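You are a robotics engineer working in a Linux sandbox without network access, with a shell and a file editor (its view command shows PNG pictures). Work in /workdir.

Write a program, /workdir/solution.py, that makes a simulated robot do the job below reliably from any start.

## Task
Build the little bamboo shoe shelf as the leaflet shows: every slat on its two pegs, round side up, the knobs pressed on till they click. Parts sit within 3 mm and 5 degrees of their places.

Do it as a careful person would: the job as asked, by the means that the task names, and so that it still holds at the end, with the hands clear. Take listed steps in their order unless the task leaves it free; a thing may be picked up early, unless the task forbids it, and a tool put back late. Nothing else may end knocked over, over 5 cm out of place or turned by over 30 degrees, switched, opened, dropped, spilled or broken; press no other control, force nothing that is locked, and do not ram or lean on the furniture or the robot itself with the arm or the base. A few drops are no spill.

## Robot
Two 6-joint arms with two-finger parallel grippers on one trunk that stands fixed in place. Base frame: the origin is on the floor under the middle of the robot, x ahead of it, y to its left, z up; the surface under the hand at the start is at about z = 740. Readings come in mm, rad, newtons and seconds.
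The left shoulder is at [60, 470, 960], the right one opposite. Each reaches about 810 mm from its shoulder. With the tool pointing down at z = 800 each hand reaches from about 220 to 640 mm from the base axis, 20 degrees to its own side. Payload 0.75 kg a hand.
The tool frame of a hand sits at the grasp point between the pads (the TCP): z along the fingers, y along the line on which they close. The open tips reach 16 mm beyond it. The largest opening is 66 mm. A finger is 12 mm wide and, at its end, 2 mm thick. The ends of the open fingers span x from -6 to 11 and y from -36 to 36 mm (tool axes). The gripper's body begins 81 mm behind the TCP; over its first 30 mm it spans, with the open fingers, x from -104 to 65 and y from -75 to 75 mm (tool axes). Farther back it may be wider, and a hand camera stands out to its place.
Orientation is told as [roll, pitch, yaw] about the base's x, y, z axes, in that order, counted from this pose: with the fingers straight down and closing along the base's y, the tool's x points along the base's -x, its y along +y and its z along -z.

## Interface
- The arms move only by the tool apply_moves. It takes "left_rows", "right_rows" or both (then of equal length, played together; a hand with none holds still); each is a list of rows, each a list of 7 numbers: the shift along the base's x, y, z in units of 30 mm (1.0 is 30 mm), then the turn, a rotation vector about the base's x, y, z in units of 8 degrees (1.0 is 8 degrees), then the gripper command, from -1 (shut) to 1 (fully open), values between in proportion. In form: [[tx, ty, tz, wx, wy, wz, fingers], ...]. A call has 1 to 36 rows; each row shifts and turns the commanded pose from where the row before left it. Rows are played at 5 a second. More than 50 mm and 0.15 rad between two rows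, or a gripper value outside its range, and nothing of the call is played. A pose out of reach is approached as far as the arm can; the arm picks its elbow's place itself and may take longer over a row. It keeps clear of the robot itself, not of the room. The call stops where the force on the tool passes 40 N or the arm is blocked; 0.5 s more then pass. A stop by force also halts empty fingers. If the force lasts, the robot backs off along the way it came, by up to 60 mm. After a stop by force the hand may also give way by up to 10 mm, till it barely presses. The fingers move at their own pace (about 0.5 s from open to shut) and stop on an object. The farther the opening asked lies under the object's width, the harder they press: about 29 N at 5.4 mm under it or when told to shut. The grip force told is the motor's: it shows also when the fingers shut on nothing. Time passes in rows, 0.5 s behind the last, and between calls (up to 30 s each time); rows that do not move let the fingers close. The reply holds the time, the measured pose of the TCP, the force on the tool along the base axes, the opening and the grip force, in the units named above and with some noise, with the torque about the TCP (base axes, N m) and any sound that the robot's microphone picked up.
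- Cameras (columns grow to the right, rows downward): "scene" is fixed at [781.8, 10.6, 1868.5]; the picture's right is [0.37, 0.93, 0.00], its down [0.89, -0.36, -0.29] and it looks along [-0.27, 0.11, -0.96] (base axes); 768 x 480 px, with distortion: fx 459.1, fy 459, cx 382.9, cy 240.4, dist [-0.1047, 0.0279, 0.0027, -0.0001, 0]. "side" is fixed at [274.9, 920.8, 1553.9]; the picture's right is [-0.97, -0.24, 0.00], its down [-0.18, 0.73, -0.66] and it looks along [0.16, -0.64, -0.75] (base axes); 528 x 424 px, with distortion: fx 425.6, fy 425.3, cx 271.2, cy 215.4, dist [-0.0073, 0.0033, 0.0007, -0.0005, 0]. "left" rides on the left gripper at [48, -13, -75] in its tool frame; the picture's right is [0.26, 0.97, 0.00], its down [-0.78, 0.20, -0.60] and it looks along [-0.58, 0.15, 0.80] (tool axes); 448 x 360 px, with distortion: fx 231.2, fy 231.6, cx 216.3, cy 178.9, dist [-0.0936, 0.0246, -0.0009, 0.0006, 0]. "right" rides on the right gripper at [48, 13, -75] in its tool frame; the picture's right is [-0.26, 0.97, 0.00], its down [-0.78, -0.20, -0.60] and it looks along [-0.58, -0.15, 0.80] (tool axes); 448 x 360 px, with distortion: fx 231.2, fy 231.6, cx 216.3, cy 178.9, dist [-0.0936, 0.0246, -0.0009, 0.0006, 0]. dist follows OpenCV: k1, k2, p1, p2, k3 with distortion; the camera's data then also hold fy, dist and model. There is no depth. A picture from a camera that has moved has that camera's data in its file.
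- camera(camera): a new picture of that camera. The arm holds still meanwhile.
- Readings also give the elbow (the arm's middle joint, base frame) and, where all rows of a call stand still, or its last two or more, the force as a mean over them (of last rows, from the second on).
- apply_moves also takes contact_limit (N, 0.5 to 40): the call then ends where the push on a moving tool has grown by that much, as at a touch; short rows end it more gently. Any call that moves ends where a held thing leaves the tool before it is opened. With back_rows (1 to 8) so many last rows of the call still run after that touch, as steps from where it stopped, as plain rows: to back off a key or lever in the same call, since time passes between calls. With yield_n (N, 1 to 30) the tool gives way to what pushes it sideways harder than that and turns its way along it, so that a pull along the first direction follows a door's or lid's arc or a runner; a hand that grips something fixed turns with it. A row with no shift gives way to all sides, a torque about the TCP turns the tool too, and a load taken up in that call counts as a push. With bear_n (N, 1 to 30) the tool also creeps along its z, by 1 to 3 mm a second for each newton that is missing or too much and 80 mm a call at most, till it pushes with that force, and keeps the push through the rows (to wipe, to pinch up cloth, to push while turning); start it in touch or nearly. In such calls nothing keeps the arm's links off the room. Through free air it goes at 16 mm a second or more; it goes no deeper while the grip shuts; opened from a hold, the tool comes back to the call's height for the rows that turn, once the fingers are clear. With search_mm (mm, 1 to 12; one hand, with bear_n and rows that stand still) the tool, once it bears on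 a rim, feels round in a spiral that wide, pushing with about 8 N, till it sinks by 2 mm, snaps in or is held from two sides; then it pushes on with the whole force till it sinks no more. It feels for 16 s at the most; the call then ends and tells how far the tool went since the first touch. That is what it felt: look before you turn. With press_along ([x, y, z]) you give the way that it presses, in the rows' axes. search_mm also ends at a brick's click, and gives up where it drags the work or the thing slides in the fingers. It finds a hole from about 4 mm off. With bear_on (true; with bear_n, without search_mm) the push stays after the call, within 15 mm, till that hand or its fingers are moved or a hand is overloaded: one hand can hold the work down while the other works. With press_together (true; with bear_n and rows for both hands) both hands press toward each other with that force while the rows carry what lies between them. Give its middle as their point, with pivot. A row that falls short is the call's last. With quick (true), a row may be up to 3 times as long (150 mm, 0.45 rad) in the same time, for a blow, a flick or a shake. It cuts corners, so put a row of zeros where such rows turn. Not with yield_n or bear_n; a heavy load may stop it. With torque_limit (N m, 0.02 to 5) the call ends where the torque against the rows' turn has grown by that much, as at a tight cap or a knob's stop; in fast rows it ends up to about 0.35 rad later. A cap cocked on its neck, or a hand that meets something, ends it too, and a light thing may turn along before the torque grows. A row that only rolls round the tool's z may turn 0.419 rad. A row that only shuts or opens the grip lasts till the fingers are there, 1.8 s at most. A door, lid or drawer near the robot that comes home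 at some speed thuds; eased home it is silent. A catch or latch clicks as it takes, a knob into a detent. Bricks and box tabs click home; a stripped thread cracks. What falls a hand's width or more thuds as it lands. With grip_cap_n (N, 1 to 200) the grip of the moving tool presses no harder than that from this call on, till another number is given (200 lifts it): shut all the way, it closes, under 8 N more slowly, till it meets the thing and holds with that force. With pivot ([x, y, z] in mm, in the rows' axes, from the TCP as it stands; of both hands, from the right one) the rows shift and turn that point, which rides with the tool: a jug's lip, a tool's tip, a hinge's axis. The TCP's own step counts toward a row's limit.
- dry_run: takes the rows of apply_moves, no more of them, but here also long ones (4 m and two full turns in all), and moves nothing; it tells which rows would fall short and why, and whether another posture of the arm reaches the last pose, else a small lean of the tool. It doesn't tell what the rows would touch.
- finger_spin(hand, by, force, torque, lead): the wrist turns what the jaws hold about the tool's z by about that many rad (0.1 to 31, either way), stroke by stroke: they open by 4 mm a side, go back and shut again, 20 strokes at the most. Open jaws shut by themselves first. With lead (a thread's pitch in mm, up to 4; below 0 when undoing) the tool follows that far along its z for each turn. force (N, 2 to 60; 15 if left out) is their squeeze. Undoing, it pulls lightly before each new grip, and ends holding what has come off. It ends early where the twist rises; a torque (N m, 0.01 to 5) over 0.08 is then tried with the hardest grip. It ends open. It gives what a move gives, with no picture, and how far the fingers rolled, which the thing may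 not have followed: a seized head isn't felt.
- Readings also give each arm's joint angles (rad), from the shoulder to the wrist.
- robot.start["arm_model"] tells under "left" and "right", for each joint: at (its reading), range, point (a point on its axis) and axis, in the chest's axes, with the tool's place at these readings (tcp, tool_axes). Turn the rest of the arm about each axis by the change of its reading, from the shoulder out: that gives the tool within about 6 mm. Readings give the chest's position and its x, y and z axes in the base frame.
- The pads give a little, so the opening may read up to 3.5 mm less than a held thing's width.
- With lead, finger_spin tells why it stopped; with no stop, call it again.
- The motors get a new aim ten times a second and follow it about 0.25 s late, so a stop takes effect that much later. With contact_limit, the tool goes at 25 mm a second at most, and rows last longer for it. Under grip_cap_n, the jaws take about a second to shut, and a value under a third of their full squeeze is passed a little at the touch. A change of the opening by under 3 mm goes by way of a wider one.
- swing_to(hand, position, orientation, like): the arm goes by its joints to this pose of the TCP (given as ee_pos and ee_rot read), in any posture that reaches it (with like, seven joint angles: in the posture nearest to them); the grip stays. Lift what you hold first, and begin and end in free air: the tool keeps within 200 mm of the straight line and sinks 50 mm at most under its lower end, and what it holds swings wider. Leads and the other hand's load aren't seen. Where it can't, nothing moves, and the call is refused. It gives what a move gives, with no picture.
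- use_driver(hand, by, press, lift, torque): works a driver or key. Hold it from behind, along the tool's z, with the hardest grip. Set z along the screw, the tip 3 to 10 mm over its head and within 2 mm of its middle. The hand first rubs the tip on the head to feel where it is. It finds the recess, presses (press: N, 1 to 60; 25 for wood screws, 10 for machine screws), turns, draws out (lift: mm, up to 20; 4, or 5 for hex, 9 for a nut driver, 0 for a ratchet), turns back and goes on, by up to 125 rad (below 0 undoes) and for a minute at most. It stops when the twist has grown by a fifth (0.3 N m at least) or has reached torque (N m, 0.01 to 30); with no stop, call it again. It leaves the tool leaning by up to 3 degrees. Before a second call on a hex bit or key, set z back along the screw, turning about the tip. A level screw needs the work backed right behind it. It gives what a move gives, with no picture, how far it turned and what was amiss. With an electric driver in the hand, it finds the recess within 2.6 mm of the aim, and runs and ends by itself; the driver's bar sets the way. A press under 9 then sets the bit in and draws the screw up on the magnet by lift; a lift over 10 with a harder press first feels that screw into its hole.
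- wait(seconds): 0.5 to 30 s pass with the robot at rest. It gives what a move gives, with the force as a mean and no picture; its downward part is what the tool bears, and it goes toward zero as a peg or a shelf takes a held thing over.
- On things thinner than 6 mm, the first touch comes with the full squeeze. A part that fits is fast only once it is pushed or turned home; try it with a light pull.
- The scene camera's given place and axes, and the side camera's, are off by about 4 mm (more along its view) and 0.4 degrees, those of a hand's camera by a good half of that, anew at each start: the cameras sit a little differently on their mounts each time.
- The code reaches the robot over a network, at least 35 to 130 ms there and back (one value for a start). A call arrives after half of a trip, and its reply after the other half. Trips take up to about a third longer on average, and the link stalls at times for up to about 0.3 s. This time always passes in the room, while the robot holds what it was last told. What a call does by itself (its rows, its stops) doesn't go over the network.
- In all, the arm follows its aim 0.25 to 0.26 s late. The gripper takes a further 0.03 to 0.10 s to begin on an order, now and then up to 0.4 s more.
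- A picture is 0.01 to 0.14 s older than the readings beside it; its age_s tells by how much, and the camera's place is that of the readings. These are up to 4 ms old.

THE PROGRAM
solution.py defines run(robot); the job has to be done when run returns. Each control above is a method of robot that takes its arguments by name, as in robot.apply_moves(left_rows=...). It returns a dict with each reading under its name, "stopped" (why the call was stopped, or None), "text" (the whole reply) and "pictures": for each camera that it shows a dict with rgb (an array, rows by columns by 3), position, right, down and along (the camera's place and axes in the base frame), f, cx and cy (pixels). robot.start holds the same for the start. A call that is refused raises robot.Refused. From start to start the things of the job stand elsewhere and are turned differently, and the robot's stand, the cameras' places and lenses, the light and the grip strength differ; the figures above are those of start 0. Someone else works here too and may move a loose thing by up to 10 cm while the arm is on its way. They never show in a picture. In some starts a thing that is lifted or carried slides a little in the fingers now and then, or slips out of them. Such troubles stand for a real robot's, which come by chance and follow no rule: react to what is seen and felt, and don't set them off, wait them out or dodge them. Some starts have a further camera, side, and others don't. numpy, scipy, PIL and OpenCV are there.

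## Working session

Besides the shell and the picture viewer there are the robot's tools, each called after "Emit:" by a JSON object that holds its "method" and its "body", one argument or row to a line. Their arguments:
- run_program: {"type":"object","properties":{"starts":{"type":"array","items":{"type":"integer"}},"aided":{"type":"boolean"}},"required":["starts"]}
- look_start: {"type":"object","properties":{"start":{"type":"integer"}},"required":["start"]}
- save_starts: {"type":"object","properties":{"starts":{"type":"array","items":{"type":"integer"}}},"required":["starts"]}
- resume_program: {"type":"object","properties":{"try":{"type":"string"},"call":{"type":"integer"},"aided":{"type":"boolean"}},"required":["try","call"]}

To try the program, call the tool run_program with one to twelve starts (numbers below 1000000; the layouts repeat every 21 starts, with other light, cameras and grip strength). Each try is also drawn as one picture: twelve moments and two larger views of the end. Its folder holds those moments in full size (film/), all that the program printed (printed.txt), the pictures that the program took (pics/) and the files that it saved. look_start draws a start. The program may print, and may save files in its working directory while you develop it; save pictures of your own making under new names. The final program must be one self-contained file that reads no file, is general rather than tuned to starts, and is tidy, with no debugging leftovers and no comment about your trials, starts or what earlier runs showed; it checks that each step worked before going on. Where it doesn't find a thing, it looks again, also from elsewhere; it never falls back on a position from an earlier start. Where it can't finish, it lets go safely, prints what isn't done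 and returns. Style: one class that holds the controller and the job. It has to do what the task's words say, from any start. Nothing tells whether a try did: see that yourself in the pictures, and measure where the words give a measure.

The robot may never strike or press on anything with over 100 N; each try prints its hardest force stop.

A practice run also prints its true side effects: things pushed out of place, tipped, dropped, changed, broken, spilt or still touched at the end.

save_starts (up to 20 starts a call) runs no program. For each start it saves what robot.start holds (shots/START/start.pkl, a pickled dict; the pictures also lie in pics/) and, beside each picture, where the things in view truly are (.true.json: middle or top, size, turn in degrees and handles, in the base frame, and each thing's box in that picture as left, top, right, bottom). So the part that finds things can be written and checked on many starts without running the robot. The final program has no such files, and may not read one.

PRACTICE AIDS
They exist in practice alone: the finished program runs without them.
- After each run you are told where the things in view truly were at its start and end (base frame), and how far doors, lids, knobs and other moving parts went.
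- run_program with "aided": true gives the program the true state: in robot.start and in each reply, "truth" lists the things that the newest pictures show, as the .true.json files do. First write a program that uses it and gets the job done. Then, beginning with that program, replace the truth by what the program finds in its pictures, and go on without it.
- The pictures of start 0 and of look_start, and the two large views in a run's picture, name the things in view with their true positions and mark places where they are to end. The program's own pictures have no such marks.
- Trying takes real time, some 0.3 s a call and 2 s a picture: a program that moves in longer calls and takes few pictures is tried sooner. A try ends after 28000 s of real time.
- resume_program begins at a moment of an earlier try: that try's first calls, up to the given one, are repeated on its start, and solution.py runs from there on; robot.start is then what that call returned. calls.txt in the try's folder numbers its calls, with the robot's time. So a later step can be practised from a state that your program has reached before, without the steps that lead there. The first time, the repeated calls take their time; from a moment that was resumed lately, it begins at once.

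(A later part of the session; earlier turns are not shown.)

```bash
cd /workdir && cat src/c_state.py src/d_motion.py
```

```text
# ---------------------------------------------------------------- the builder

def doubt(along=0.0, across=None, up=None, roll=0.0, pitch=None, yaw=None):
    """Standard deviations of a pose; those left out repeat the first of their three."""
    return np.array([along, along if across is None else across, along if up is None else up,
                     roll, roll if pitch is None else pitch, roll if yaw is None else yaw])


ON_TABLE = doubt(4, up=0.15, roll=0.002, yaw=0.04)
ASTRAY = doubt(4, up=5, roll=0.07)
JOSTLE = doubt(0.7, up=0.05, roll=0.0005, yaw=0.004)
# How far seated parts may move at a touch, and the play that they have on what bears them.
SWAY = {"post": doubt(roll=0.016, yaw=0), "rail": doubt(4, up=0.05, yaw=0.03), "knob": doubt(4, up=0),
        "slat": doubt(4, up=0, yaw=0.06)}
PLAY = {"post": 5.0, "rail": 0.6, "knob": 0.3, "slat": 0.4}
# How far a held part may have slid and swung between the pads, and how far it swings when it meets something.
IN_HAND = {kind: doubt(slide, 0.4, roll=0.015, pitch=swing)
           for kind, slide, swing in (("slat", 7, 0.1), ("rail", 4, 0.05), ("post", 3, 0.05), ("knob", 2, 0.02))}
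SWING = {"slat": 0.004, "rail": 0.012, "post": 0.03, "knob": 0.01}
ARM_WANDER = doubt(0.5, roll=0.002)


class Trouble(Exception):
    """A step did not work out; the job goes on from what is then seen."""


class ShelfBuilder:
    def __init__(self, robot):
        self.robot = robot
        self.models, self.grasps = models(), {kind: grasp_table(kind) for kind in WIDTH}
        self.mean, self.cov, self.random = np.zeros(0), np.zeros((0, 0)), np.random.default_rng(0)
        self.cameras = {name: self.new_camera(picture, camera_pose(picture), doubt(3, roll=0.005))
                        for name, picture in robot.start["pictures"].items() if name in ("scene", "side")}
        self.arms = [self.new_arm("left", 1), self.new_arm("right", -1)]
        counts = {"frame": 1, "holder": 1, "post": 4, "rail": 2, "slat": 10, "knob": 4}
        self.parts = [self.new_body(kind, None, doubt()) for kind, count in counts.items() for _ in range(count)]
        self.frame, self.holder = self.parts[:2]
        self.steps = self.leaflet_steps()
        self.holder_seats = [self.new_seat("post", self.holder, shift(0, (k - 1.5) * HOLDER_PITCH, 7))
                             for k in range(4)]
        self.seats = sum(self.steps, self.holder_seats)
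        for post, seat in zip(self.parts[2:], self.holder_seats):
            post.seat, seat.part = seat, post
        self.leaflets, self.keep_clear, self.clutter, self.table_front = [], [], None, None
        self.current, self.heard, self.phantoms, self.lookalikes = self.frame, "", [], 0

    def new_arm(self, name, side):
        start, chain = self.robot.start, self.robot.start["arm_model"][name]
        tool = self.read_tool(start, name)
        shoulder = shift(*np.add(start["chest position"], chain["point"][1]).round())
        angles = joint_angles(inv(shoulder) @ tool)
        arm = Record(name=name, side=side, shoulder=shoulder, angles=angles, command=tool, way=np.zeros(6),
                     opening=start[name + "_opening"], asked=FULL_OPENING, load=None, parked=False, picked_at=None, aim=None,
                     offset=self.new_unknowns([0.04] * 6),
                     flex=self.new_unknowns([0, 0.005, 0.006, 0.012, 0.012, 0]),
                     base=self.new_unknowns(doubt(2, roll=0.004)), wander=self.new_unknowns(ARM_WANDER))
        mount = inv(tool) @ camera_pose(start["pictures"][name])
        self.cameras[name] = self.new_camera(start["pictures"][name], mount, doubt(2.5, roll=0.005), arm)
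        arm.fingers = [self.new_body(kind, shift(y=way * arm.opening / 2), doubt(0.5, roll=0.003), arm)
                       for kind, way in (("finger-", -1), ("finger+", 1))]
        return arm

    def new_camera(self, picture, pose, spread, arm=None):
        """Besides its pose, a camera has an unknown swell (pixels) of each material's outline."""
        camera, glare = self.new_body("camera", pose, spread, arm), np.mean(picture["rgb"] > 250)
        camera.swell = self.new_unknowns((0.12 + 2 * glare) * (np.arange(len(COLOURS)) != TABLE))
        return camera

    def new_body(self, kind, pose, spread, arm=None):
        """Anything with a pose: in the base frame or, if an arm bears it, in that arm's tool frame."""
        return Record(kind=kind, shape=self.models.get(kind), home=pose, slot=self.new_unknowns(spread), arm=arm,
                      number=len(self.mean), seat=None, lost=pose is None, strayed=False, sighted=False,
                      setbacks=0, moves=0, regrets={})

    @staticmethod
    def new_seat(kind, base, place, anchors=()):
        """A part's place on the frame or holder; anchors are the (seat, point) pairs that it goes onto."""
        return Record(kind=kind, base=base, place=place, anchors=anchors, part=None, name=(base.kind, *place[:3, 3]))

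    def leaflet_steps(self):
        frame, rows = self.frame, np.arange(-2, 3) * PEG_PITCH
        shoulder = FRAME_TOP - POST_FOOT + POST_SHOULDER
        tip, peg = (0, 0, POST_LENGTH), RAIL_TOP + PEG_LENGTH
        lower = [self.new_seat("slat", frame, shift(0, y, FRAME_TOP)) for y in rows]
        posts = [self.new_seat("post", frame, shift(x, y, FRAME_TOP - POST_FOOT))
                 for x in (RAIL_X, -RAIL_X) for y in (-HOLE_Y, HOLE_Y)]
        rails = [self.new_seat("rail", frame, shift(pair[0].place[0, 3], 0, shoulder), [(post, tip) for post in pair])
                 for pair in (posts[:2], posts[2:])]
        knobs = [self.new_seat("knob", frame, shift(*post.place[:2, 3], shoulder + RAIL_TOP), [(post, tip)])
                 for post in posts]
        upper = [self.new_seat("slat", frame, shift(0, y, shoulder + RAIL_TOP), [(rail, (0, y, peg)) for rail in rails])
                 for y in rows]
        return [lower, posts, rails, knobs, upper]

    # ------------------------------------------------------------ what is known

    def new_unknowns(self, spread):
        slot = slice(len(self.mean), len(self.mean) + len(spread))
        self.mean, self.cov = np.pad(self.mean, (0, len(spread))), np.pad(self.cov, (0, len(spread)))
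        self.cov[slot, slot] = np.diag(np.square(spread))
        return slot

    def true_links(self, arm, angles):
        bent = angles + self.mean[arm.offset] + self.mean[arm.flex] * gravity_torques(angles)
        shoulder = nudge(arm.shoulder, self.mean[arm.base])
        return [shoulder @ frame for frame in links(bent)]

    def tool(self, arm):
        return nudge(self.true_links(arm, arm.angles)[-1], self.mean[arm.wander])

    def angles_for(self, arm, tool):
        """The joint readings at which the tool truly has this pose."""
        wander = nudge(np.eye(4), -self.mean[arm.wander])
        tool = np.array(tool)
        tool[..., :3, :3], tool[..., :3, 3] = wander[:3, :3] @ tool[..., :3, :3], tool[..., :3, 3] + wander[:3, 3]
        angles = joint_angles(inv(nudge(arm.shoulder, self.mean[arm.base])) @ tool) - self.mean[arm.offset]
        return angles - self.mean[arm.flex] * gravity_torques(angles - self.mean[arm.flex] * gravity_torques(angles))

    def own_pose(self, body):
        return nudge(body.home, self.mean[body.slot])

    def pose(self, body):
        return self.tool(body.arm) @ self.own_pose(body) if body.arm else self.own_pose(body)

    def tool_twist(self, arm):
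        frames, twist = self.true_links(arm, arm.angles), np.zeros((6, len(self.mean)))
        joints = np.array([np.r_[np.cross(frame[:3, 3], axis), axis] for frame, axis in zip(frames, joint_axes(frames))])
        twist[:, arm.offset], twist[:, arm.flex] = joints.T, joints.T * gravity_torques(arm.angles)
        twist[:, arm.base], twist[:, arm.wander] = to_twist(arm.shoulder[:3, 3]), to_twist(frames[-1][:3, 3])
        return twist

    def twist(self, body):
        """How the body's pose in the base frame depends on the unknowns."""
        twist = self.tool_twist(body.arm) if body.arm else np.zeros((6, len(self.mean)))
        twist[:, body.slot] = to_twist(self.pose(body)[:3, 3], self.tool(body.arm)[:3, :3] if body.arm else np.eye(3))
        return twist

    def set_pose(self, body, pose, spread, link=None):
        """Starts a body afresh; link tells how its error follows from the errors of the other unknowns."""
        link = np.zeros((6, len(self.mean))) if link is None else link
        shared = link @ self.cov
        self.cov[body.slot], self.cov[:, body.slot] = shared, shared.T
        self.cov[body.slot, body.slot] = shared @ link.T + np.diag(np.square(spread))
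        body.home, body.lost, self.mean[body.slot] = pose, False, 0

    def family(self, body):
        return [body] + [seat.part for seat in self.seats if seat.base is body and seat.part]

    def loosen(self, body, spread):
        """Allows that a body has moved a little, together with all that sits on it."""
        effect, centre = np.zeros((len(self.mean), 6)), PAD if body.arm else self.own_pose(body)[:3, 3]
        for member in self.family(body):
            effect[member.slot] = solve(to_twist(self.own_pose(member)[:3, 3]), to_twist(centre))
        self.cov += (effect * np.square(spread)) @ effect.T

    def tie(self, seat, other, point, play):
        """Takes in that a point of another part is, but for some play, where the seat's part expects it."""
        own = apply(inv(seat.place) @ (other.seat.place if other.seat else shift()), [point])[0]
        places = apply(self.pose(seat.part), [own])[0], apply(self.pose(other), [point])[0]
        rows = solve(to_twist(places[0]), self.twist(seat.part) - self.twist(other))[:2]
        gain = solve(rows @ self.cov @ rows.T + play ** 2 * np.eye(2), rows @ self.cov).T
        self.mean, self.cov = self.mean + gain @ (places[1] - places[0])[:2], self.cov - gain @ (rows @ self.cov)

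    def sway(self, touched):
        """Allows that the posts under a seat have leant in their holes, taking along all that they bear."""
        seats = [seat for step in self.steps[1:] for seat in step
                 if seat.part and touched.anchors and seat.place[X, 3] * touched.place[X, 3] >= 0]
        for seat in seats:
            self.loosen(seat.part, SWAY[seat.kind])
        for seat in seats:
            for support, point in seat.anchors:
                if support.part:
                    self.tie(seat, support.part, point, PLAY[seat.kind])
            if not seat.anchors:
                self.tie(seat, self.frame, seat.place[:3, 3] + [0, 0, POST_LENGTH], PLAY[seat.kind])

    def put_in_seat(self, part, seat, pose=None):
        pose = self.seat_pose(seat) if pose is None else pose
        play = doubt(0.7, up=0.3, roll=0.006, yaw=0.006)
        part.arm, part.seat, seat.part = None, seat, part
        self.set_pose(part, pose, play, solve(to_twist(pose[:3, 3]), self.twist(seat.base)))

    def unseat(self, part):
        if part.seat:
            part.seat.part, part.seat = None, None

    def lose(self, part):
        self.unseat(part)
        for member in self.family(part):
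            member.lost, member.strayed, member.sighted = True, True, False

    @staticmethod
    def on_table(part, pose):
        """Whether a part with this pose rests on the table in one of its usual ways."""
        return any(abs(pose[Z, 3] - TABLE_Z - rest[Z, 3]) < 2 and norm(pose[Z, :3] - rest[Z, :3]) < 0.045
                   for rest in rests(part.kind))

    def seat_pose(self, seat):
        """Where a part has to go, given how the parts that it rests on really stand."""
        base = self.pose(seat.base)
        pose = base @ seat.place
        if seat.anchors and all(support.part for support, _ in seat.anchors):
            drawn = np.array([apply(base @ support.place, [point])[0] for support, point in seat.anchors])
            real = np.array([apply(self.pose(support.part), [point])[0] for support, point in seat.anchors])
            yaw = np.cross(unit(drawn[1] - drawn[0]), unit(real[1] - real[0]))[Z] if len(real) > 1 else 0
            pose = nudge(pose, [*(real - drawn).mean(0)[:2], 0, 0, 0, yaw])
        return pose

    # ------------------------------------------------------------ looking

    def take_picture(self, name):
        reply = self.robot.camera(camera=name)
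        self.heard += reply.get("heard", "")
        picture, camera = reply["pictures"][name], self.cameras[name]
        image, palette = balanced(picture, self.pose(camera))
        return Record(picture=picture, camera=camera, image=image, palette=palette, gradients={})

    def visible_bodies(self, view):
        return [part for part in self.parts if not part.lost] + (view.camera.arm.fingers if view.camera.arm else [])

    def outlines(self, view, chosen, spacing=3):
        """Outline points of the chosen bodies, with their places in the base frame."""
        numbers = [body.number for body in chosen]
        bodies = chosen + [body for body in self.visible_bodies(view) if body.number not in numbers]
        scene = [(body.shape, self.pose(body)) for body in bodies]
        return outline(view, self.pose(view.camera), scene, spacing, range(len(chosen)))

    def edge_points(self, edges, bodies):
        poses = np.array([self.pose(body) for body in bodies])[edges.owner]
        return apply(poses, edges.local[:, None])[:, 0]

    def fit(self, view, bodies, prior):
        """Moves the estimate from the prior till the bodies' outlines lie on the picture's edges.

        Returns the covariance that results and, for each body, how well the picture bears it out.
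        """
        for stage in range(3):
            edges = self.outlines(view, bodies) if stage != 1 else edges
            if len(edges.owner) < 10:
                return self.cov, {}
            pixels, slopes = pixel_slopes(view, self.pose(view.camera), self.edge_points(edges, bodies), edges.normal)
            rows, camera_twist = np.zeros((len(pixels), len(prior))), self.twist(view.camera)
            for index in np.unique(edges.owner):
                rows[edges.owner == index] = slopes[edges.owner == index] @ (self.twist(bodies[index]) - camera_twist)
            swell = np.eye(len(COLOURS))[edges.material] - np.eye(len(COLOURS))[edges.behind]
            rows[:, view.camera.swell] = swell
            pixels = pixels + (swell @ self.mean[view.camera.swell])[:, None] * edges.normal
            blur = np.maximum(1, edges.scale / 3)
            reach = np.clip(3 * np.sqrt(np.abs(((rows @ self.cov) * rows).sum(1))), 2.5 * blur, (12, 5, 2.5)[stage] * blur)
            offsets, clarity = edge_offsets(view, edges, pixels, reach)
            group = edges.owner * len(COLOURS) + edges.material
            trust = clarity / (0.35 ** 2 + 0.1 ** 2 * np.bincount(group)[group]) / blur ** 2
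            step = np.zeros(len(prior))
            for softness in (1, 0.5, 0.3, 0.25, 0.25):
                weighted = rows.T * trust / (1 + np.square((offsets - rows @ step) / (softness * reach)))
                gain = np.eye(len(prior)) + self.cov @ (weighted @ rows)
                step = prior - self.mean + solve(gain, self.cov @ (weighted @ (offsets + rows @ (self.mean - prior))))
            self.mean = self.mean + step
        misfit = (offsets - rows @ step) / blur
        view.edges, view.good = edges, (clarity > 0.25) & (np.abs(misfit) < 1.3)
        # In the score, small features such as holes and ends weigh more than long sides.
        feature, support = 3 * group + edges.direction, {}
        quality, weight = view.good * np.exp(-np.square(misfit)), (np.bincount(feature)[feature] + 8) ** -0.7
        for index in np.unique(edges.owner):
            mine = edges.owner == index
            if mine.sum() >= 10:
                support[bodies[index].number] = Record(share=view.good[mine].mean(), points=mine.sum(),
                                                       score=np.average(quality[mine], weights=weight[mine]))
        cov = solve(gain, self.cov)
        return (cov + cov.T) / 2, support

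    def seek(self, view, bodies, widen=1.0):
        """Tries many poses of these bodies, moving as one against the camera, and adopts the best."""
        draws = self.random.standard_normal((900, 6)) * (np.arange(900) > 0)[:, None]
        for scale in widen * np.array([1.1, 0.45, 0.2]):
            edges = self.outlines(view, bodies, 6)
            if len(edges.owner) < 6:
                return
            edges = pick_out(edges, slice(None, None, 1 + len(edges.owner) // 250))
            points, camera = self.edge_points(edges, bodies), self.pose(view.camera)
            twist = self.twist(bodies[np.bincount(edges.owner).argmax()]) - self.twist(view.camera)
            spread = twist @ self.cov @ twist.T + np.diag([1e-6] * 3 + [1e-12] * 3)
            guesses = scale * draws @ np.linalg.cholesky(spread).T
            moved = points + guesses[:, None, :3] + np.cross(guesses[:, None, 3:], points)
            pixels = project(view.picture, apply(inv(camera), moved))
            blur = int(np.clip(np.median(norm(pixels - pixels[0], axis=2)) / 4, 1, 5))
            best = guesses[edge_scores(view, edges, pixels, blur).argmax()]
            self.mean = self.mean + self.cov @ twist.T @ solve(spread, best)

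    def look(self, name, watched=()):
        """Updates the estimate from a new picture and returns how well it bears out each body.

        Watched are (body, spread) pairs: a body that doesn't match is sought as far as its spread allows.
        """
        view = self.take_picture(name)
        bodies, prior = self.visible_bodies(view), self.mean
        standing = [body for body in bodies if not body.arm]
        cov, support = self.fit(view, bodies, prior)
        for widen, enough in ((0, 0.83), (1.2, 0.75), (2, 0.7)):
            best = self.mean, cov, support
            if self.agreement(standing, support) > enough:
                break
            if widen:
                self.mean = prior
                self.seek(view, standing, widen)
            cov, support = self.fit(view, bodies, prior)
            if self.agreement(standing, support) < self.agreement(standing, best[2]):
                self.mean, cov, support = best
        for body, spread in watched:
            if body.number in support and support[body.number].score < 0.68:
                cov, support = self.seek_again(view, body, spread, prior, cov, support)
        view.support = support
        if self.agreement(standing, support) < 0.4:
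            self.mean, view.support = prior, {}
            return view
        matched = [body for body in bodies if body.number in support and support[body.number].share > 0.4]
        self.cov = self.fit(view, matched, prior)[0] if len(matched) < len(support) and matched else cov
        return view

    def seek_again(self, view, body, spread, prior, cov, support):
        """Seeks one body more widely, a held one also lower down; the farther off, the better it has to match."""
        mean, before, points = self.mean, self.cov, apply(self.own_pose(body), body.shape.balls[:, :3])
        self.cov = cov.copy()
        self.loosen(body, spread)
        best = Record(score=support[body.number].score, mean=None)
        for sag, widen in [(0, 0), (0, 0.4), (0, 1)] + ([(4, 0), (8, 0)] if body.arm else [(0, 1.5)]):
            self.mean = mean.copy()
            if sag:
                self.mean[body.slot][:3] -= sag * self.tool(body.arm)[Z, :3]
            if widen:
                self.seek(view, self.family(body), widen)
            new = self.fit(view, self.family(body), mean)[1].get(body.number)
            moved = norm(apply(self.own_pose(body), body.shape.balls[:, :3]) - points, axis=1).max()
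            if new and new.share > 0.5 and new.score > 0.45 and new.score - min(0.06 + moved / 50, 0.2) > best.score:
                best = Record(score=new.score - min(0.05 + moved / 50, 0.19), mean=self.mean)
        self.mean, self.cov = mean if best.mean is None else best.mean, before
        if best.mean is None:
            return cov, support
        self.loosen(body, spread)
        return self.fit(view, self.visible_bodies(view), prior)

    @staticmethod
    def agreement(bodies, support):
        seen = [support[body.number] for body in bodies if body.number in support]
        return np.average([s.share for s in seen], weights=[np.sqrt(s.points) for s in seen]) if seen else 1.0

    @staticmethod
    def confirmed(view, body, share=0.5):
        return body.number in view.support and view.support[body.number].share > share

    # ------------------------------------------------------------ moving

    @staticmethod
    def read_tool(reply, name):
        roll, pitch, yaw = reply[name + "_ee_rot"]
        return shift(*reply[name + "_ee_pos"]) @ turn(Z, yaw) @ turn(Y, pitch) @ turn(X, roll) @ turn(Y, np.pi)

    def note_tool(self, arm, reading):
        """Takes in a new reading; the part of the arm's error that no model explains drifts with the way gone."""
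        way = gap(reading, arm.shoulder @ links(arm.angles)[-1])
        kept = np.exp(-norm(way[:3]) / 200 - norm(way[3:]))
        self.mean[arm.wander] *= kept
        self.cov[arm.wander] *= kept
        self.cov[:, arm.wander] *= kept
        self.cov[arm.wander, arm.wander] += (1 - kept ** 2) * np.diag(np.square(ARM_WANDER))
        arm.angles = joint_angles(inv(arm.shoulder) @ reading)

    def play(self, arm, commands, rest=2, **options):
        """Commands these tool poses, one a row, then rests; raises Trouble if the call is cut short."""
        commands, arm.parked = list(commands) + [commands[-1]] * rest, False
        for first in range(0, len(commands), 36):
            rows = []
            for command in commands[first:first + 36]:
                step, arm.command = gap(command, arm.command), command
                rows.append([*step[:3] / 30, *step[3:] / (8 * DEG), 2 * arm.asked / FULL_OPENING - 1])
            reply = self.robot.apply_moves(**{arm.name + "_rows": np.array(rows).tolist()}, **options)
            reading, arm.opening = self.read_tool(reply, arm.name), reply[arm.name + "_opening"]
            self.heard += reply.get("heard", "")
            for finger, way in zip(arm.fingers, (-1, 1)):
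                finger.home = shift(y=way * arm.opening / 2)
            cut_short = reply["stopped"] or next((key for key in reply if "out of reach" in key), None)
            if cut_short:
                arm.command, arm.way = reading, np.zeros(6)
            self.note_tool(arm, reading)
            if cut_short:
                raise Trouble(f"the {arm.name} arm stopped: {cut_short}")
        return reply

    def follow(self, arm, waypoints, pace=28.0):
        """Moves through joint readings, at so many mm a row, with each joint's aim set ahead by its friction."""
        path, last = [joint_angles(inv(arm.shoulder) @ arm.command)], arm.angles
        for waypoint in waypoints:
            moving = np.abs(waypoint - last) > 0.4 * np.minimum(FRICTION, 0.004)
            way = np.where(moving, np.sign(waypoint - last), arm.way)
            path += self.between(path[-1], path[-1] + (way - arm.way) * FRICTION, 15)
            path += self.between(path[-1], path[-1] + moving * (waypoint - last), pace)
            arm.way, last = way, np.where(moving, waypoint, last)
        return self.play(arm, arm.shoulder @ links(np.array(path[1:] or path))[-1], rest=1)

    @staticmethod
    def between(start, end, pace):
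        """Joint angles after start up to end, close enough together to be rows."""
        if np.abs(end - start).max() < 1e-5:
            return []
        tools = links(np.linspace(start, end, 11))[-1]
        steps = np.array([gap(b, a) for a, b in zip(tools, tools[1:])])
        count = 10 * max(norm(steps[:, :3], axis=1).max() / pace, norm(steps[:, 3:], axis=1).max() / 0.125)
        return list(np.linspace(start, end, int(count) + 2)[1:])

    def straight_to(self, arm, tool, pace=10.0):
        """Moves the tool along a straight line to a pose nearby."""
        now = self.tool(arm)
        step = gap(tool, now)
        pieces = 1 + int(norm(step[:3]) // 45)
        waypoints = self.angles_for(arm, nudge(now, np.outer(np.arange(1, pieces + 1) / pieces, step)))
        return self.follow(arm, np.clip(waypoints, JOINT_LOW - JOINT_SLACK, JOINT_HIGH + JOINT_SLACK), pace)

    @staticmethod
    def within_reach(arm, angles):
        if (np.minimum(angles - JOINT_LOW, JOINT_HIGH - angles) < -JOINT_SLACK).any():
            raise Trouble(f"the {arm.name} arm can't reach")
        return angles

    def miss(self, arm, tool, points):
        """How far these points of the tool frame are from where they belong; height counts less."""
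        error = apply(tool, points) - apply(self.tool(arm), points)
        return max(norm(error[:, :2], axis=1).max(), 0.35 * np.abs(error[:, Z]).max())

    def ease_to(self, arm, tool, points, tolerance, tries):
        """Comes down to a pose till it is within tolerance; the same run-up each time makes friction repeat."""
        aim = goal = self.within_reach(arm, self.angles_for(arm, tool))
        way = np.where(self.angles_for(arm, shift(z=-5) @ tool) >= goal, 1, -1)
        for attempt in range(tries):
            self.follow(arm, [aim - way * RUN_UP, aim], 3)
            if self.miss(arm, tool, points) < tolerance:
                break
            aim = goal + (attempt + 1) / (attempt + 4) * (arm.angles - goal)

    def set_opening(self, arm, opening):
        arm.asked = opening
        return self.play(arm, [arm.command], rest=3)

    def park(self, arm):
        """Swings the arm out to its own side, clear of the work and of the view from above."""
        if not arm.parked:
            self.travel(arm, np.array([1.35 * arm.side, -0.3, 1.75, 0, 1.69, 0]))
            arm.parked = True
```

```bash
cd /workdir && cat src/e_survey.py src/f_plan.py
```

```text
    # ------------------------------------------------------------ finding things

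    def survey(self, thorough=True):
        """With both arms out of the way, checks all parts from above and looks for those that are gone."""
        for arm in self.arms:
            self.park(arm)
        view = self.look("scene")
        self.leaflets = leaflet_boxes(view, self.pose(view.camera))
        for part in self.parts:
            support = view.support.get(part.number)
            if not part.arm and not part.seat and support and support.share < 0.45:
                self.lose(part)
        self.find_lost(view)
        self.cov = self.fit(view, self.visible_bodies(view), self.mean)[0]
        self.map_room(view)
        if thorough and self.missing():
            self.look_around()

    def missing(self, kind=None):
        return [part for part in self.parts if part.lost and not part.seat and kind in (None, part.kind)]

    def look_around(self):
        """Looks for lost parts from the side and with the cameras of empty hands."""
        if "side" in self.cameras:
            self.find_lost(self.look("side"))
        for arm in self.arms:
            for azimuth, radius in ((-50, 360), (-25, 400), (5, 400), (-15, 250)):
                if self.missing() and not arm.load:
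                    self.find_lost(self.look_out(arm, arm.side * azimuth * DEG, radius, 1010, 0, -15))
            self.park(arm)

    def look_out(self, arm, azimuth, radius, height, yaw, tilt):
        """Looks down at the table from a place given about the arm's shoulder; yaw and tilt are in degrees."""
        spot = arm.shoulder[:2, 3] + radius * np.array([np.cos(azimuth), np.sin(azimuth)])
        tool = flat(*spot, azimuth + arm.side * yaw * DEG, height) @ turn(Y, np.pi - tilt * DEG)
        self.travel(arm, self.angles_for(arm, tool))
        return self.look(arm.name)

    def find_lost(self, view):
        """Tries the lost parts flat on the table, then in or just over the free seats, then on top of others."""
        for kind in PATTERNS:
            for spot in self.spots(view, kind, on_top=False):
                if self.missing(kind):
                    self.try_poses(view, self.missing(kind)[0], spot @ rests(kind)[:2 if kind == "post" else 1])
        for kind in filter(self.missing, WIDTH):
            seats = [seat for seat in self.seats if seat.kind == kind and not (seat.part or seat.base.lost)
                     and all(support.part for support, _ in seat.anchors)]
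            poses = [self.seat_pose(seat) for seat in seats]
            for spot in self.spots(view, kind, on_top=True) if kind != "knob" else ():
                poses += self.perches(view, kind, spot)
            for part in self.missing(kind):
                if not self.try_poses(view, part, poses, ASTRAY, least=0.5):
                    break
                for seat in seats:
                    if seat.base is self.holder and self.seat_error(part, seat) < 8 and self.pose(part)[Z, Z] > 0.9:
                        self.put_in_seat(part, seat)

    def spots(self, view, kind, on_top):
        """Poses on the table where the picture resembles a missing part, and known parts don't account for it."""
        if not self.missing(kind):
            return []
        colour, height, rectangles, yaws = PATTERNS[kind]
        camera = self.pose(view.camera)
        pixels = map_pixels(view, camera, height)
        image = sample(view.image, pixels)
        plan = alike = likeness(image, colour) * inside(view.picture, pixels)
        for other, (other_colour, *_) in PATTERNS.items():
            known = [(body.shape, self.pose(body)) for body in self.parts if body.kind == other and not body.lost]
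            explained = np.minimum(likeness(image, other_colour) / np.maximum(alike, 0.01), 1) if on_top else 1
            plan = plan * (1 - sample(covered(view, camera, known), pixels) * explained)
        score, best_yaws = match(plan, rectangles, yaws)
        return peaks(score * self.bare_table() * (1 - self.lookalikes), best_yaws, 4 * len(self.missing(kind)) + 8, 0.25)

    def perches(self, view, kind, spot):
        """Poses along the line of sight to a spot in which a part would come to rest on the table or on others."""
        sight = self.pose(view.camera)[:3, 3] - spot[:3, 3]
        pitches = np.array(sorted(np.arange(-10, 11) * 0.06, key=abs))
        raised = shift(*np.outer(sight / sight[Z], np.arange(0, 190, 3))) @ spot
        poses = raised[:, None] @ turn(X if kind == "rail" else Y, pitches)
        corners = self.models[kind].samples[:, :3]
        points = apply(poses @ rests(kind)[0], corners[::1 + len(corners) // 80])
        clear = np.minimum(ball_gaps(points, np.zeros(1), self.obstacles()), points[..., Z] - TABLE_Z).min(2) > -2
        borne = np.flatnonzero(np.diff(clear.any(1), prepend=False) & clear.any(1))
        return [poses[k, clear[k].argmax()] @ rest for k in borne for rest in rests(kind)[:2 if kind == "post" else 1]]

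    def bare_table(self):
        """Mask of the map without what lies behind the leaflets' lower edges."""
        points = np.dstack([MAP_X, MAP_Y, 0 * MAP_X + TABLE_Z + 16])
        hidden = [(local[..., X] > -half[X]) & (np.abs(local[..., Y]) < half[Y])
                  for local, half in ((apply(inv(pose), points), half) for pose, half in self.leaflets)]
        return ~np.any(hidden + [MAP_X < 0], axis=0)

    def plausible(self, part, pose):
        """Whether a part could be there: not inside another, nor where a close look has shown none."""
        others = [other for other in self.parts if not other.lost and not other.arm]
        if any(kind == part.kind and norm(gap(pose, phantom) * doubt(1, roll=30)) < 12 for kind, phantom in self.phantoms):
            return False
        others = [other for other in others if other.kind == part.kind or self.on_table(part, pose)]
        return self.room_around(part, pose, others) > -9

    def try_poses(self, view, part, poses, spread=ON_TABLE, least=0.0):
        """Fits a lost part to the picture from each of these poses, and keeps the best fit if it is a good one."""
        mean, family, best = self.mean, self.family(part), Record(merit=0, poses=[])
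        spread = spread * (2 if part is self.holder else 1)
        for pose in [pose for pose in poses if self.plausible(part, pose)]:
            self.mean = mean.copy()
            self.set_family(part, [pose] + [pose @ member.seat.place for member in family[1:]], spread)
            prior = self.mean
            self.seek(view, family)
            support = self.fit(view, family, prior)[1]
            own = support.get(part.number)
            merit = own.score * own.points ** 0.25 if own and own.score > least else 0
            if merit > best.merit and self.agreement(family, support) > 0.55:
                best = Record(merit=merit, poses=[self.pose(member) for member in family])
            for member in family:
                member.lost = True
        self.mean = mean
        if best.poses:
            self.set_family(part, best.poses, spread)
        return bool(best.poses)

    def set_family(self, part, poses, spread):
        self.set_pose(part, poses[0], spread)
        for member, pose in zip(self.family(part)[1:], poses[1:]):
            self.put_in_seat(member, member.seat, pose)

    def map_room(self, view):
        """Notes how far each spot is from things that are no parts of the shelf, and which of them look like parts."""
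        camera = self.pose(view.camera)
        pixels = map_pixels(view, camera, 10)
        image = sample(view.image, pixels)
        taken = covered(view, camera, [(part.shape, self.pose(part)) for part in self.parts if not part.lost])
        taken = sample(cv2.dilate(taken, np.ones((7, 7), np.uint8)), pixels) > 0.5
        grey = (np.ptp(image, axis=2) < 0.16 * image.max(2)) & (image.max(2) > 72) & (image.min(2) < 165)
        free = cv2.morphologyEx((grey | taken).astype(np.uint8), cv2.MORPH_CLOSE, np.ones((3, 3), np.uint8))
        self.clutter = CELL * cv2.distanceTransform(free * self.bare_table().astype(np.uint8), cv2.DIST_L2, 5)
        if not np.ndim(self.lookalikes) and not any(part.lost for part in self.parts):
            wooden = np.max([likeness(image, colour) for colour, *_ in PATTERNS.values()], axis=0) * (1 - free)
            self.lookalikes = cv2.blur(wooden, (13, 13)) > 0.15
        if not any(part.moves for part in self.parts):
            self.table_front = min([400] + [apply(self.pose(part), part.shape.balls[:, :3])[:, X].min()
                                            for part in self.parts if not part.lost])

    # ------------------------------------------------------------ planning

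    def part_boxes(self, part, pose=None):
        pose = self.pose(part) if pose is None else pose
        return [(pose @ shift(*centre), half) for centre, half in part.shape.boxes]

    def obstacles(self, without=None, coming=()):
        """Boxes of all that stands around, of the robot's stand and of the parts that will fill the coming seats."""
        boxes = self.leaflets + [(arm.shoulder @ shift(0, -arm.side * inward, z), np.array(half)) for arm in self.arms
                                 for inward, z, half in ((0, -180, (110, 110, 130)), (190, -195, (130, 300, 60)))]
        for part in self.parts:
            leaves = coming and part.seat and part.seat.base is self.holder
            if part is not without and not part.lost and not part.arm and not leaves:
                boxes = boxes + self.part_boxes(part)
        for seat in coming:
            boxes = boxes + self.part_boxes(Record(shape=self.models[seat.kind]), self.seat_pose(seat))
        return boxes

    def room_around(self, part, poses, others):
        boxes = [box for other in others for box in self.part_boxes(other)]
        return ball_gaps(apply(poses, part.shape.balls[:, :3]), part.shape.balls[:, 3], boxes).min(-1)

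    def arm_gaps(self, arm, angles, opening, boxes, load=None):
        """For each posture, the least spare room of the hand, the forearm and the load; also that over clutter."""
        frames = self.true_links(arm, angles)
        balls = hand_balls(arm.side, opening)
        if load:
            balls = np.vstack([balls, np.c_[apply(self.own_pose(load), load.shape.balls[:, :3]), load.shape.balls[:, 3:]]])
        forearm = [(0, 0, z, 42, 8) for z in range(0, 300, 50)]
        centres = np.concatenate([apply(frames[6], balls[:, :3]), apply(frames[2], np.array(forearm)[:, :3])], -2)
        radii, margins = np.vstack([balls, forearm])[:, 3:].T
        height = centres[..., Z] - TABLE_Z - radii
        spare = np.minimum(ball_gaps(centres, radii, boxes), np.where(margins > 1, height, height + 4)) - margins
        if self.clutter is None:
            return spare.min(-1), spare.min(-1)
        return spare.min(-1), np.maximum(on_map(self.clutter, centres) - radii, height - 45).min(-1)

    def pose_costs(self, arm, tools, opening, lift, boxes):
        """How awkward it is to grasp or let go at each tool pose; infinite where the arm can't.

        Near a straight elbow or wrist the tool is hard to place finely.
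        """
        costs, which = np.full(len(tools), np.inf), np.arange(len(tools))
        wrists = tools[:, :3, 3] - HAND_LENGTH * tools[:, :3, 2] - arm.shoulder[:3, 3]
        which = which[norm(wrists, axis=1) < 625]
        costs[which] = 0
        for stage in (shift(z=lift) @ tools, tools @ shift(z=-BACK_OFF), tools):
            if len(which):
                angles = self.angles_for(arm, stage[which])
                spare = np.minimum(angles - JOINT_LOW, JOINT_HIGH - angles).min(1)
                costs[which] += np.where(spare > 0, 1.5 * np.square(np.maximum(1 - spare / 0.25, 0)), np.inf)
                costs[which] += 2.5 * np.square(np.maximum(1.05 - angles[:, 2], 0) / 0.6)
                costs[which] += np.interp(angles[:, 4], [0.08, 0.22, 0.4], [7, 1.2, 0])
                angles, which = angles[spare > 0], which[spare > 0]
            if len(which):
                room, over_clutter = self.arm_gaps(arm, angles, opening, boxes)
                costs[which] += np.where(room > 0, np.maximum(1 - room / 3, 0) + np.clip(-over_clutter / 8, 0, 3), np.inf)
                which = which[room > 0]
        return costs

    def place_costs(self, arm, kind, places, tools, boxes, opening=None):
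        """Costs, by place, grasp and symmetric turn of the part, of having the tool at its place."""
        spins = self.grasps[kind].spins
        costs = [self.pose_costs(arm, (place.pose @ spins[None] @ tools[:, None]).reshape(-1, 4, 4),
                                 opening or WIDTH[kind] + 11, self.lift_height(kind), boxes)
                 for place in places]
        return np.reshape(costs, (len(places), len(tools), len(spins)))

    @staticmethod
    def seat_depth(kind):
        return {"slat": PEG_LENGTH, "post": POST_FOOT, "rail": POST_LENGTH - POST_SHOULDER,
                "knob": POST_LENGTH - POST_SHOULDER - RAIL_TOP}[kind]

    def lift_height(self, kind):
        return self.seat_depth(kind) + 22

    def place_at(self, seat, cost=0.0):
        return Record(seat=seat, pose=self.seat_pose(seat), cost=cost)

    def goals(self, part):
        """Where a part may go next: posts fill their seats in order, the far rail is best laid first."""
        for seats in self.steps:
            regrets = [(seat, part.regrets.get(seat.name, 0)) for seat in seats if seat.kind == part.kind and not seat.part]
            free = [self.place_at(seat, regret - min(regret for _, regret in regrets)) for seat, regret in regrets]
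            if free:
                free[-1].cost += 6.0 * (part.kind == "rail" and len(free) > 1)
                return free[:1] if part.kind == "post" else free
        return []

    def built_before(self, step):
        """The seats, still free, whose parts will stand in the way when this step is due."""
        return [seat for seats in self.steps[1:step] for seat in seats if not seat.part]

    def share_out(self, parts):
        """Matches parts of one kind to the free seats so that few need a stopover.

        Each part gets its regrets: the cost of the best match in which it takes a certain seat.
        """
        now, seats, columns = np.array([[min(self.pick_costs(part).min(), 30)] for part in parts]), [], []
        for step in range(len(self.steps)):
            free = [seat for seat in self.steps[step] if parts and seat.kind == parts[0].kind and not seat.part]
            if free:
                coming = self.built_before(step)
                picks = np.array([self.pick_costs(part, coming).min(2) for part in parts])
                use = self.use_costs(free[0].kind, [self.place_at(seat) for seat in free], self.obstacles(None, coming))
                walled_in = bool(coming) & (picks.min((1, 2))[:, None] >= np.minimum(now + 2, 7))
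                columns.append(np.maximum((picks[:, :, None] + use).min((1, 3)) - now, RELAY_COST * walled_in))
                seats += free
        if not seats:
            return []
        extra = np.hstack(columns)
        costs = np.interp(extra, [0, RELAY_COST, 3 * RELAY_COST], [0, RELAY_COST, 1.5 * RELAY_COST])
        for (row, part), (column, seat) in product(enumerate(parts), enumerate(seats)):
            rest = np.delete(np.delete(costs, row, 0), column, 1)
            own = costs[row, column] * any(seat is other for other in self.due_step())
            part.regrets[seat.name] = 2 * (own + rest[linear_sum_assignment(rest)].sum())
        return [Record(part=parts[row], seat=seats[column], extra=extra[row, column], now=now[row, 0])
                for row, column in zip(*linear_sum_assignment(costs))]

    def stopovers(self, part, boxes):
        """Places where a part can wait for another grasp: free holes for a post, else free spots of the table.

        A rail may also lie on the lower slats.
        """
        if part.kind == "post":
            return [self.place_at(seat) for seat in self.steps[1] + self.holder_seats if not seat.part][1:]
        x, y = np.array([*product(np.arange(self.table_front, 660, 10), range(-500, 501, 15))]).T
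        balls, spots, rooms = part.shape.balls, [], []
        for yaw in {"slat": range(-90, 90, 15), "rail": range(-90, 90, 5), "knob": [0]}[part.kind]:
            poses = flat(x, y, yaw * DEG)
            centres = apply(poses, balls[:, :3])
            room = (on_map(self.clutter, centres) - balls[:, 3]).min(1) * (centres[..., X].min(1) >= self.table_front)
            if room.max() > 11:
                spots.append(poses[room > 11])
                gaps = ball_gaps(centres[room > 11], balls[:, 3], boxes + self.keep_clear)
                rooms.append(np.minimum(room[room > 11], gaps.min(1)))
        poses, room, places = np.concatenate(spots + [shift()[None]]), np.concatenate(rooms + [[0]]), []
        ends = apply(poses, np.array(MARKS[part.kind])[[0, -1]])
        merit = np.where(room > 11, np.minimum(room, 30) - np.abs(poses[:, Y, 3]) / 25, -np.inf)
        while len(places) < 70 and merit.max() > -np.inf:
            best = merit.argmax()
            places.append(Record(seat=None, pose=poses[best], cost=max(0.0, 25 - room[best]) / 7))
            apart = [norm(ends - ends[best, order], axis=2).max(1) for order in ([0, 1], [1, 0])]
            merit[np.minimum(*apart) < 42] = -np.inf
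        deck = self.pose(self.frame) @ shift(z=FRAME_TOP + SLAT_TOP)
        if part.kind == "rail" and all(seat.part for seat in self.steps[0]):
            if ball_gaps(apply(shift(z=8) @ deck, balls[:, :3]), balls[:, 3], boxes).min() > 0:
                places.append(Record(seat=None, pose=deck, cost=1.0))
        return places

    def use_costs(self, kind, places, boxes):
        """Costs, by arm, place and grasp, of setting a part down or taking it up again."""
        tools, index = np.unique(self.grasps[kind].held.round(6), axis=0, return_inverse=True)
        costs = np.array([self.place_costs(arm, kind, places, tools, boxes).min(2)[:, index.ravel()] for arm in self.arms])
        return costs + np.outer([bool(place.seat) for place in places], self.grasps[kind].blind)

    def onward_costs(self, part, relay, coming=(), detour=0.0):
        """What is left to do from the goals and, if relay, from stopovers; also from each arm's each grasp.

        The part waits at its stopover till the coming seats are filled. Going straight to a goal costs the detour.
        """
        boxes, goals = self.obstacles(part, coming), self.goals(part)
        places = goals + (self.stopovers(part, boxes) if relay else [])
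        costs, is_goal = np.array([place.cost for place in places]), np.arange(len(places)) < len(goals)
        wanted = is_goal & (costs < (7 if np.isinf(detour) else np.inf))
        use, left = self.use_costs(part.kind, places, boxes), np.where(wanted, costs, np.inf)
        for hop in range(2):
            once_held = (use + left[:, None]).min(1) + self.grasps[part.kind].cost
            from_there = (use + once_held[:, None]).min((0, 2)) + costs + 5
            left = np.where(is_goal, costs + detour, np.minimum(left, from_there))
            if coming and not hop:
                use = self.use_costs(part.kind, places, self.obstacles(part))
        return Record(places=places, left=left, once_held=(use + left[:, None]).min(1))

    def face(self, part):
        """The turn in a part's frame that brings its underside down, if it is a slat that lies upside down."""
        return UPSIDE_DOWN if part.kind == "slat" and self.pose(part)[Z, Z] < 0 else shift()

    def pick_costs(self, part, coming=()):
        """Costs of taking a part where it is, by arm, grasp and symmetric turn."""
        table, boxes = self.grasps[part.kind], self.obstacles(part, coming)
        place = Record(pose=self.pose(part) @ self.face(part))
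        costs = np.full((2, len(table.cost), len(table.spins)), np.inf)
        for (number, arm), opening in product(enumerate(self.arms), np.unique(table.opening)):
            same = (table.opening == opening) & ((table.aside == 0) | (part.strayed or part.setbacks > 0))
            wedged = table.approach[same] @ shift(y=0.8 * table.aside[same])
            costs[number, same] = self.place_costs(arm, part.kind, [place], wedged, boxes, opening)[0]
        # Skewed jaws swing a slat round as they shut.
        for share in (0.3, 0.6, 0.9, 1.1) if table.skew.any() else ():
            swings = shift(table.offset) @ turn(Z, share * table.skew) @ shift(-table.offset)
            centres = apply(place.pose @ table.spins @ swings[:, None], part.shape.balls[:, :3])
            room = ball_gaps(centres, np.full(centres.shape[2], WIDTH[part.kind] / 2), boxes).min(2)
            costs[:, (room < 0) & (table.skew[:, None] != 0)] = np.inf
        return costs + table.cost[:, None]

    def plan_move(self, part, onward):
        """The cheapest arm and grasp for a part; after setbacks with it, chance varies the choice."""
        total = self.pick_costs(part) + onward.once_held[..., None]
        for shape in ((2, 1, 1), (total.shape[1], 1), total.shape[2]):
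            total += 1.5 * min(part.setbacks, 4) * self.random.random(shape)
        number, grasp, spin = np.unravel_index(total.argmin(), total.shape)
        return Record(cost=total.min(), part=part, arm=self.arms[number], grasp=grasp,
                      spin=self.face(part) @ self.grasps[part.kind].spins[spin], onward=onward)

    def plan_put(self, arm, onward):
        """The best place, and turn of the part there, for the load as it really sits in the fingers."""
        part = arm.load
        costs = self.place_costs(arm, part.kind, onward.places, inv(self.own_pose(part))[None], self.obstacles(part))
        costs = costs[:, 0] + onward.left[:, None]
        place, spin = np.unravel_index(costs.argmin(), costs.shape)
        return Record(cost=costs.min(), place=onward.places[place], spin=self.grasps[part.kind].spins[spin])

    def plan_side_view(self, arm, part, side):
        """A tool pose from which the hand's camera sees a slat aslant, as far as possible from that side."""
        yaw, tilt, back = np.array([*product((-120, -90, -60, 60, 90, 120), range(-60, 41, 10), (85, 115))]).T
        tools = self.face(part) @ turn(Z, yaw * DEG) @ turn(Y, np.pi - tilt * DEG) @ shift(z=-back)
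        eyes = (tools @ self.own_pose(self.cameras[arm.name]))[:, :3, 3]
        costs = 12 * np.abs(np.arctan2(eyes[:, Y], np.abs(eyes[:, Z])) - 0.65 * side) + 6 * np.abs(np.cos(yaw * DEG))
        tools = self.pose(part) @ tools
        return tools[np.argmin(costs + self.pose_costs(arm, tools, arm.asked + 30, 0, self.obstacles()) / 2)]

    def plan_meeting(self, giver, taker):
        """A pose in free air for the giver's slat, its round side toward the taker, and the taker's hold on it."""
        part, table, boxes = giver.load, self.grasps["slat"], self.obstacles()
        x, y, z, yaw, spin = np.array([*product((330, 420), (-120, 0, 120), (1040, 1120), (-0.5, 0, 0.5), range(12))]).T
        poses = flat(x, y, yaw, z) @ turn(X, giver.side * np.pi / 2) @ turn(Z, spin * 30 * DEG)
        hold, plain = inv(self.own_pose(part)), ~table.rough & (np.abs(table.tilt) < 0.3)
        holds = table.spins @ table.held[plain, None]
        costs = self.place_costs(taker, "slat", [Record(pose=pose) for pose in poses], table.held[plain], boxes)
        costs += self.pose_costs(giver, poses @ hold, FULL_OPENING, 0, boxes)[:, None, None]
        costs += (table.cost + self.onward_costs(part, True).once_held[int(taker.side < 0)])[plain, None]
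        costs[:, np.abs(apply(holds, [PAD])[..., 0, X] - apply(hold, [PAD])[0, X]) < 45] = np.inf
        # The taker's camera should look down rather than up.
        costs += 3 * (poses[:, None, None] @ holds @ self.own_pose(self.cameras[taker.name]))[..., Z, Z]
        costs += 2 * self.random.random(len(poses))[:, None, None]
        if np.isinf(costs.min()):
            raise Trouble("the hands can't meet")
        pose, *grasp = np.unravel_index(costs.argmin(), costs.shape)
        return poses[pose], holds[tuple(grasp)]

    def other_hand(self, arm):
        """Boxes for the other hand and its load, while that hand holds something out."""
        other = self.arms[arm.side > 0]
        if other.parked or not other.load:
            return []
        return self.part_boxes(other.load) + [(self.tool(other) @ shift(*ball[:3]), np.full(3, ball[3]))
                                              for ball in hand_balls(other.side, other.opening)]

    def travel(self, arm, goal):
        """Moves to these joint readings through free air, raising the arm or going round as far as needed."""
        amounts = np.array([*product((0, 0.06, 0.14, 0.25, 0.4, 0.6), repeat=2)])[..., None]
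        ends, best = np.array([arm.angles, self.within_reach(arm, goal)]), Record(cost=np.inf)
        boxes = self.obstacles() + self.other_hand(arm)
        for scatter in (0, 0.4, 0.4, 0.7, 0.7, 1, 1):
            ways = [0, -1, 0.3, 0, 0.7, 0] + scatter * self.random.standard_normal((len(amounts), 2, 6))
            vias = np.clip(ends + amounts * ways, np.minimum(JOINT_LOW, ends), np.maximum(JOINT_HIGH, ends))
            routes = np.concatenate([0 * vias[:, :1] + arm.angles, vias, 0 * vias[:, :1] + goal], 1)
            postures = np.concatenate([np.linspace(routes[:, leg], routes[:, leg + 1], count, axis=1)
                                       for leg, count in enumerate((14, 30, 14))], 1)
            room = np.minimum(*self.arm_gaps(arm, postures, arm.opening if arm.load else arm.asked, boxes, arm.load))
            steps = norm(np.diff(links(postures)[-1][..., :3, 3], axis=1), axis=2)
            squeeze = np.maximum(np.minimum(room[:, [0, -1]].min(1), 10) - room.min(1), 0)
            cost = (steps * (1 + np.square(np.maximum(26 - room[:, 1:], 0) / 4))).sum(1) + 1000 * squeeze
            k = cost.argmin()
            if cost[k] < best.cost:
                best = Record(cost=cost[k], route=routes[k], squeeze=squeeze[k], room=room[k].min())
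            if best.squeeze < 1.5:
                break
        if best.squeeze > 3 and best.room < 0:
            raise Trouble(f"no free way for the {arm.name} arm")
        self.follow(arm, [b for a, b in zip(best.route, best.route[1:]) if np.abs(b - a).max() > 1e-6] or [goal])
        arm.command = arm.shoulder @ links(arm.angles + arm.way * FRICTION)[-1]
```

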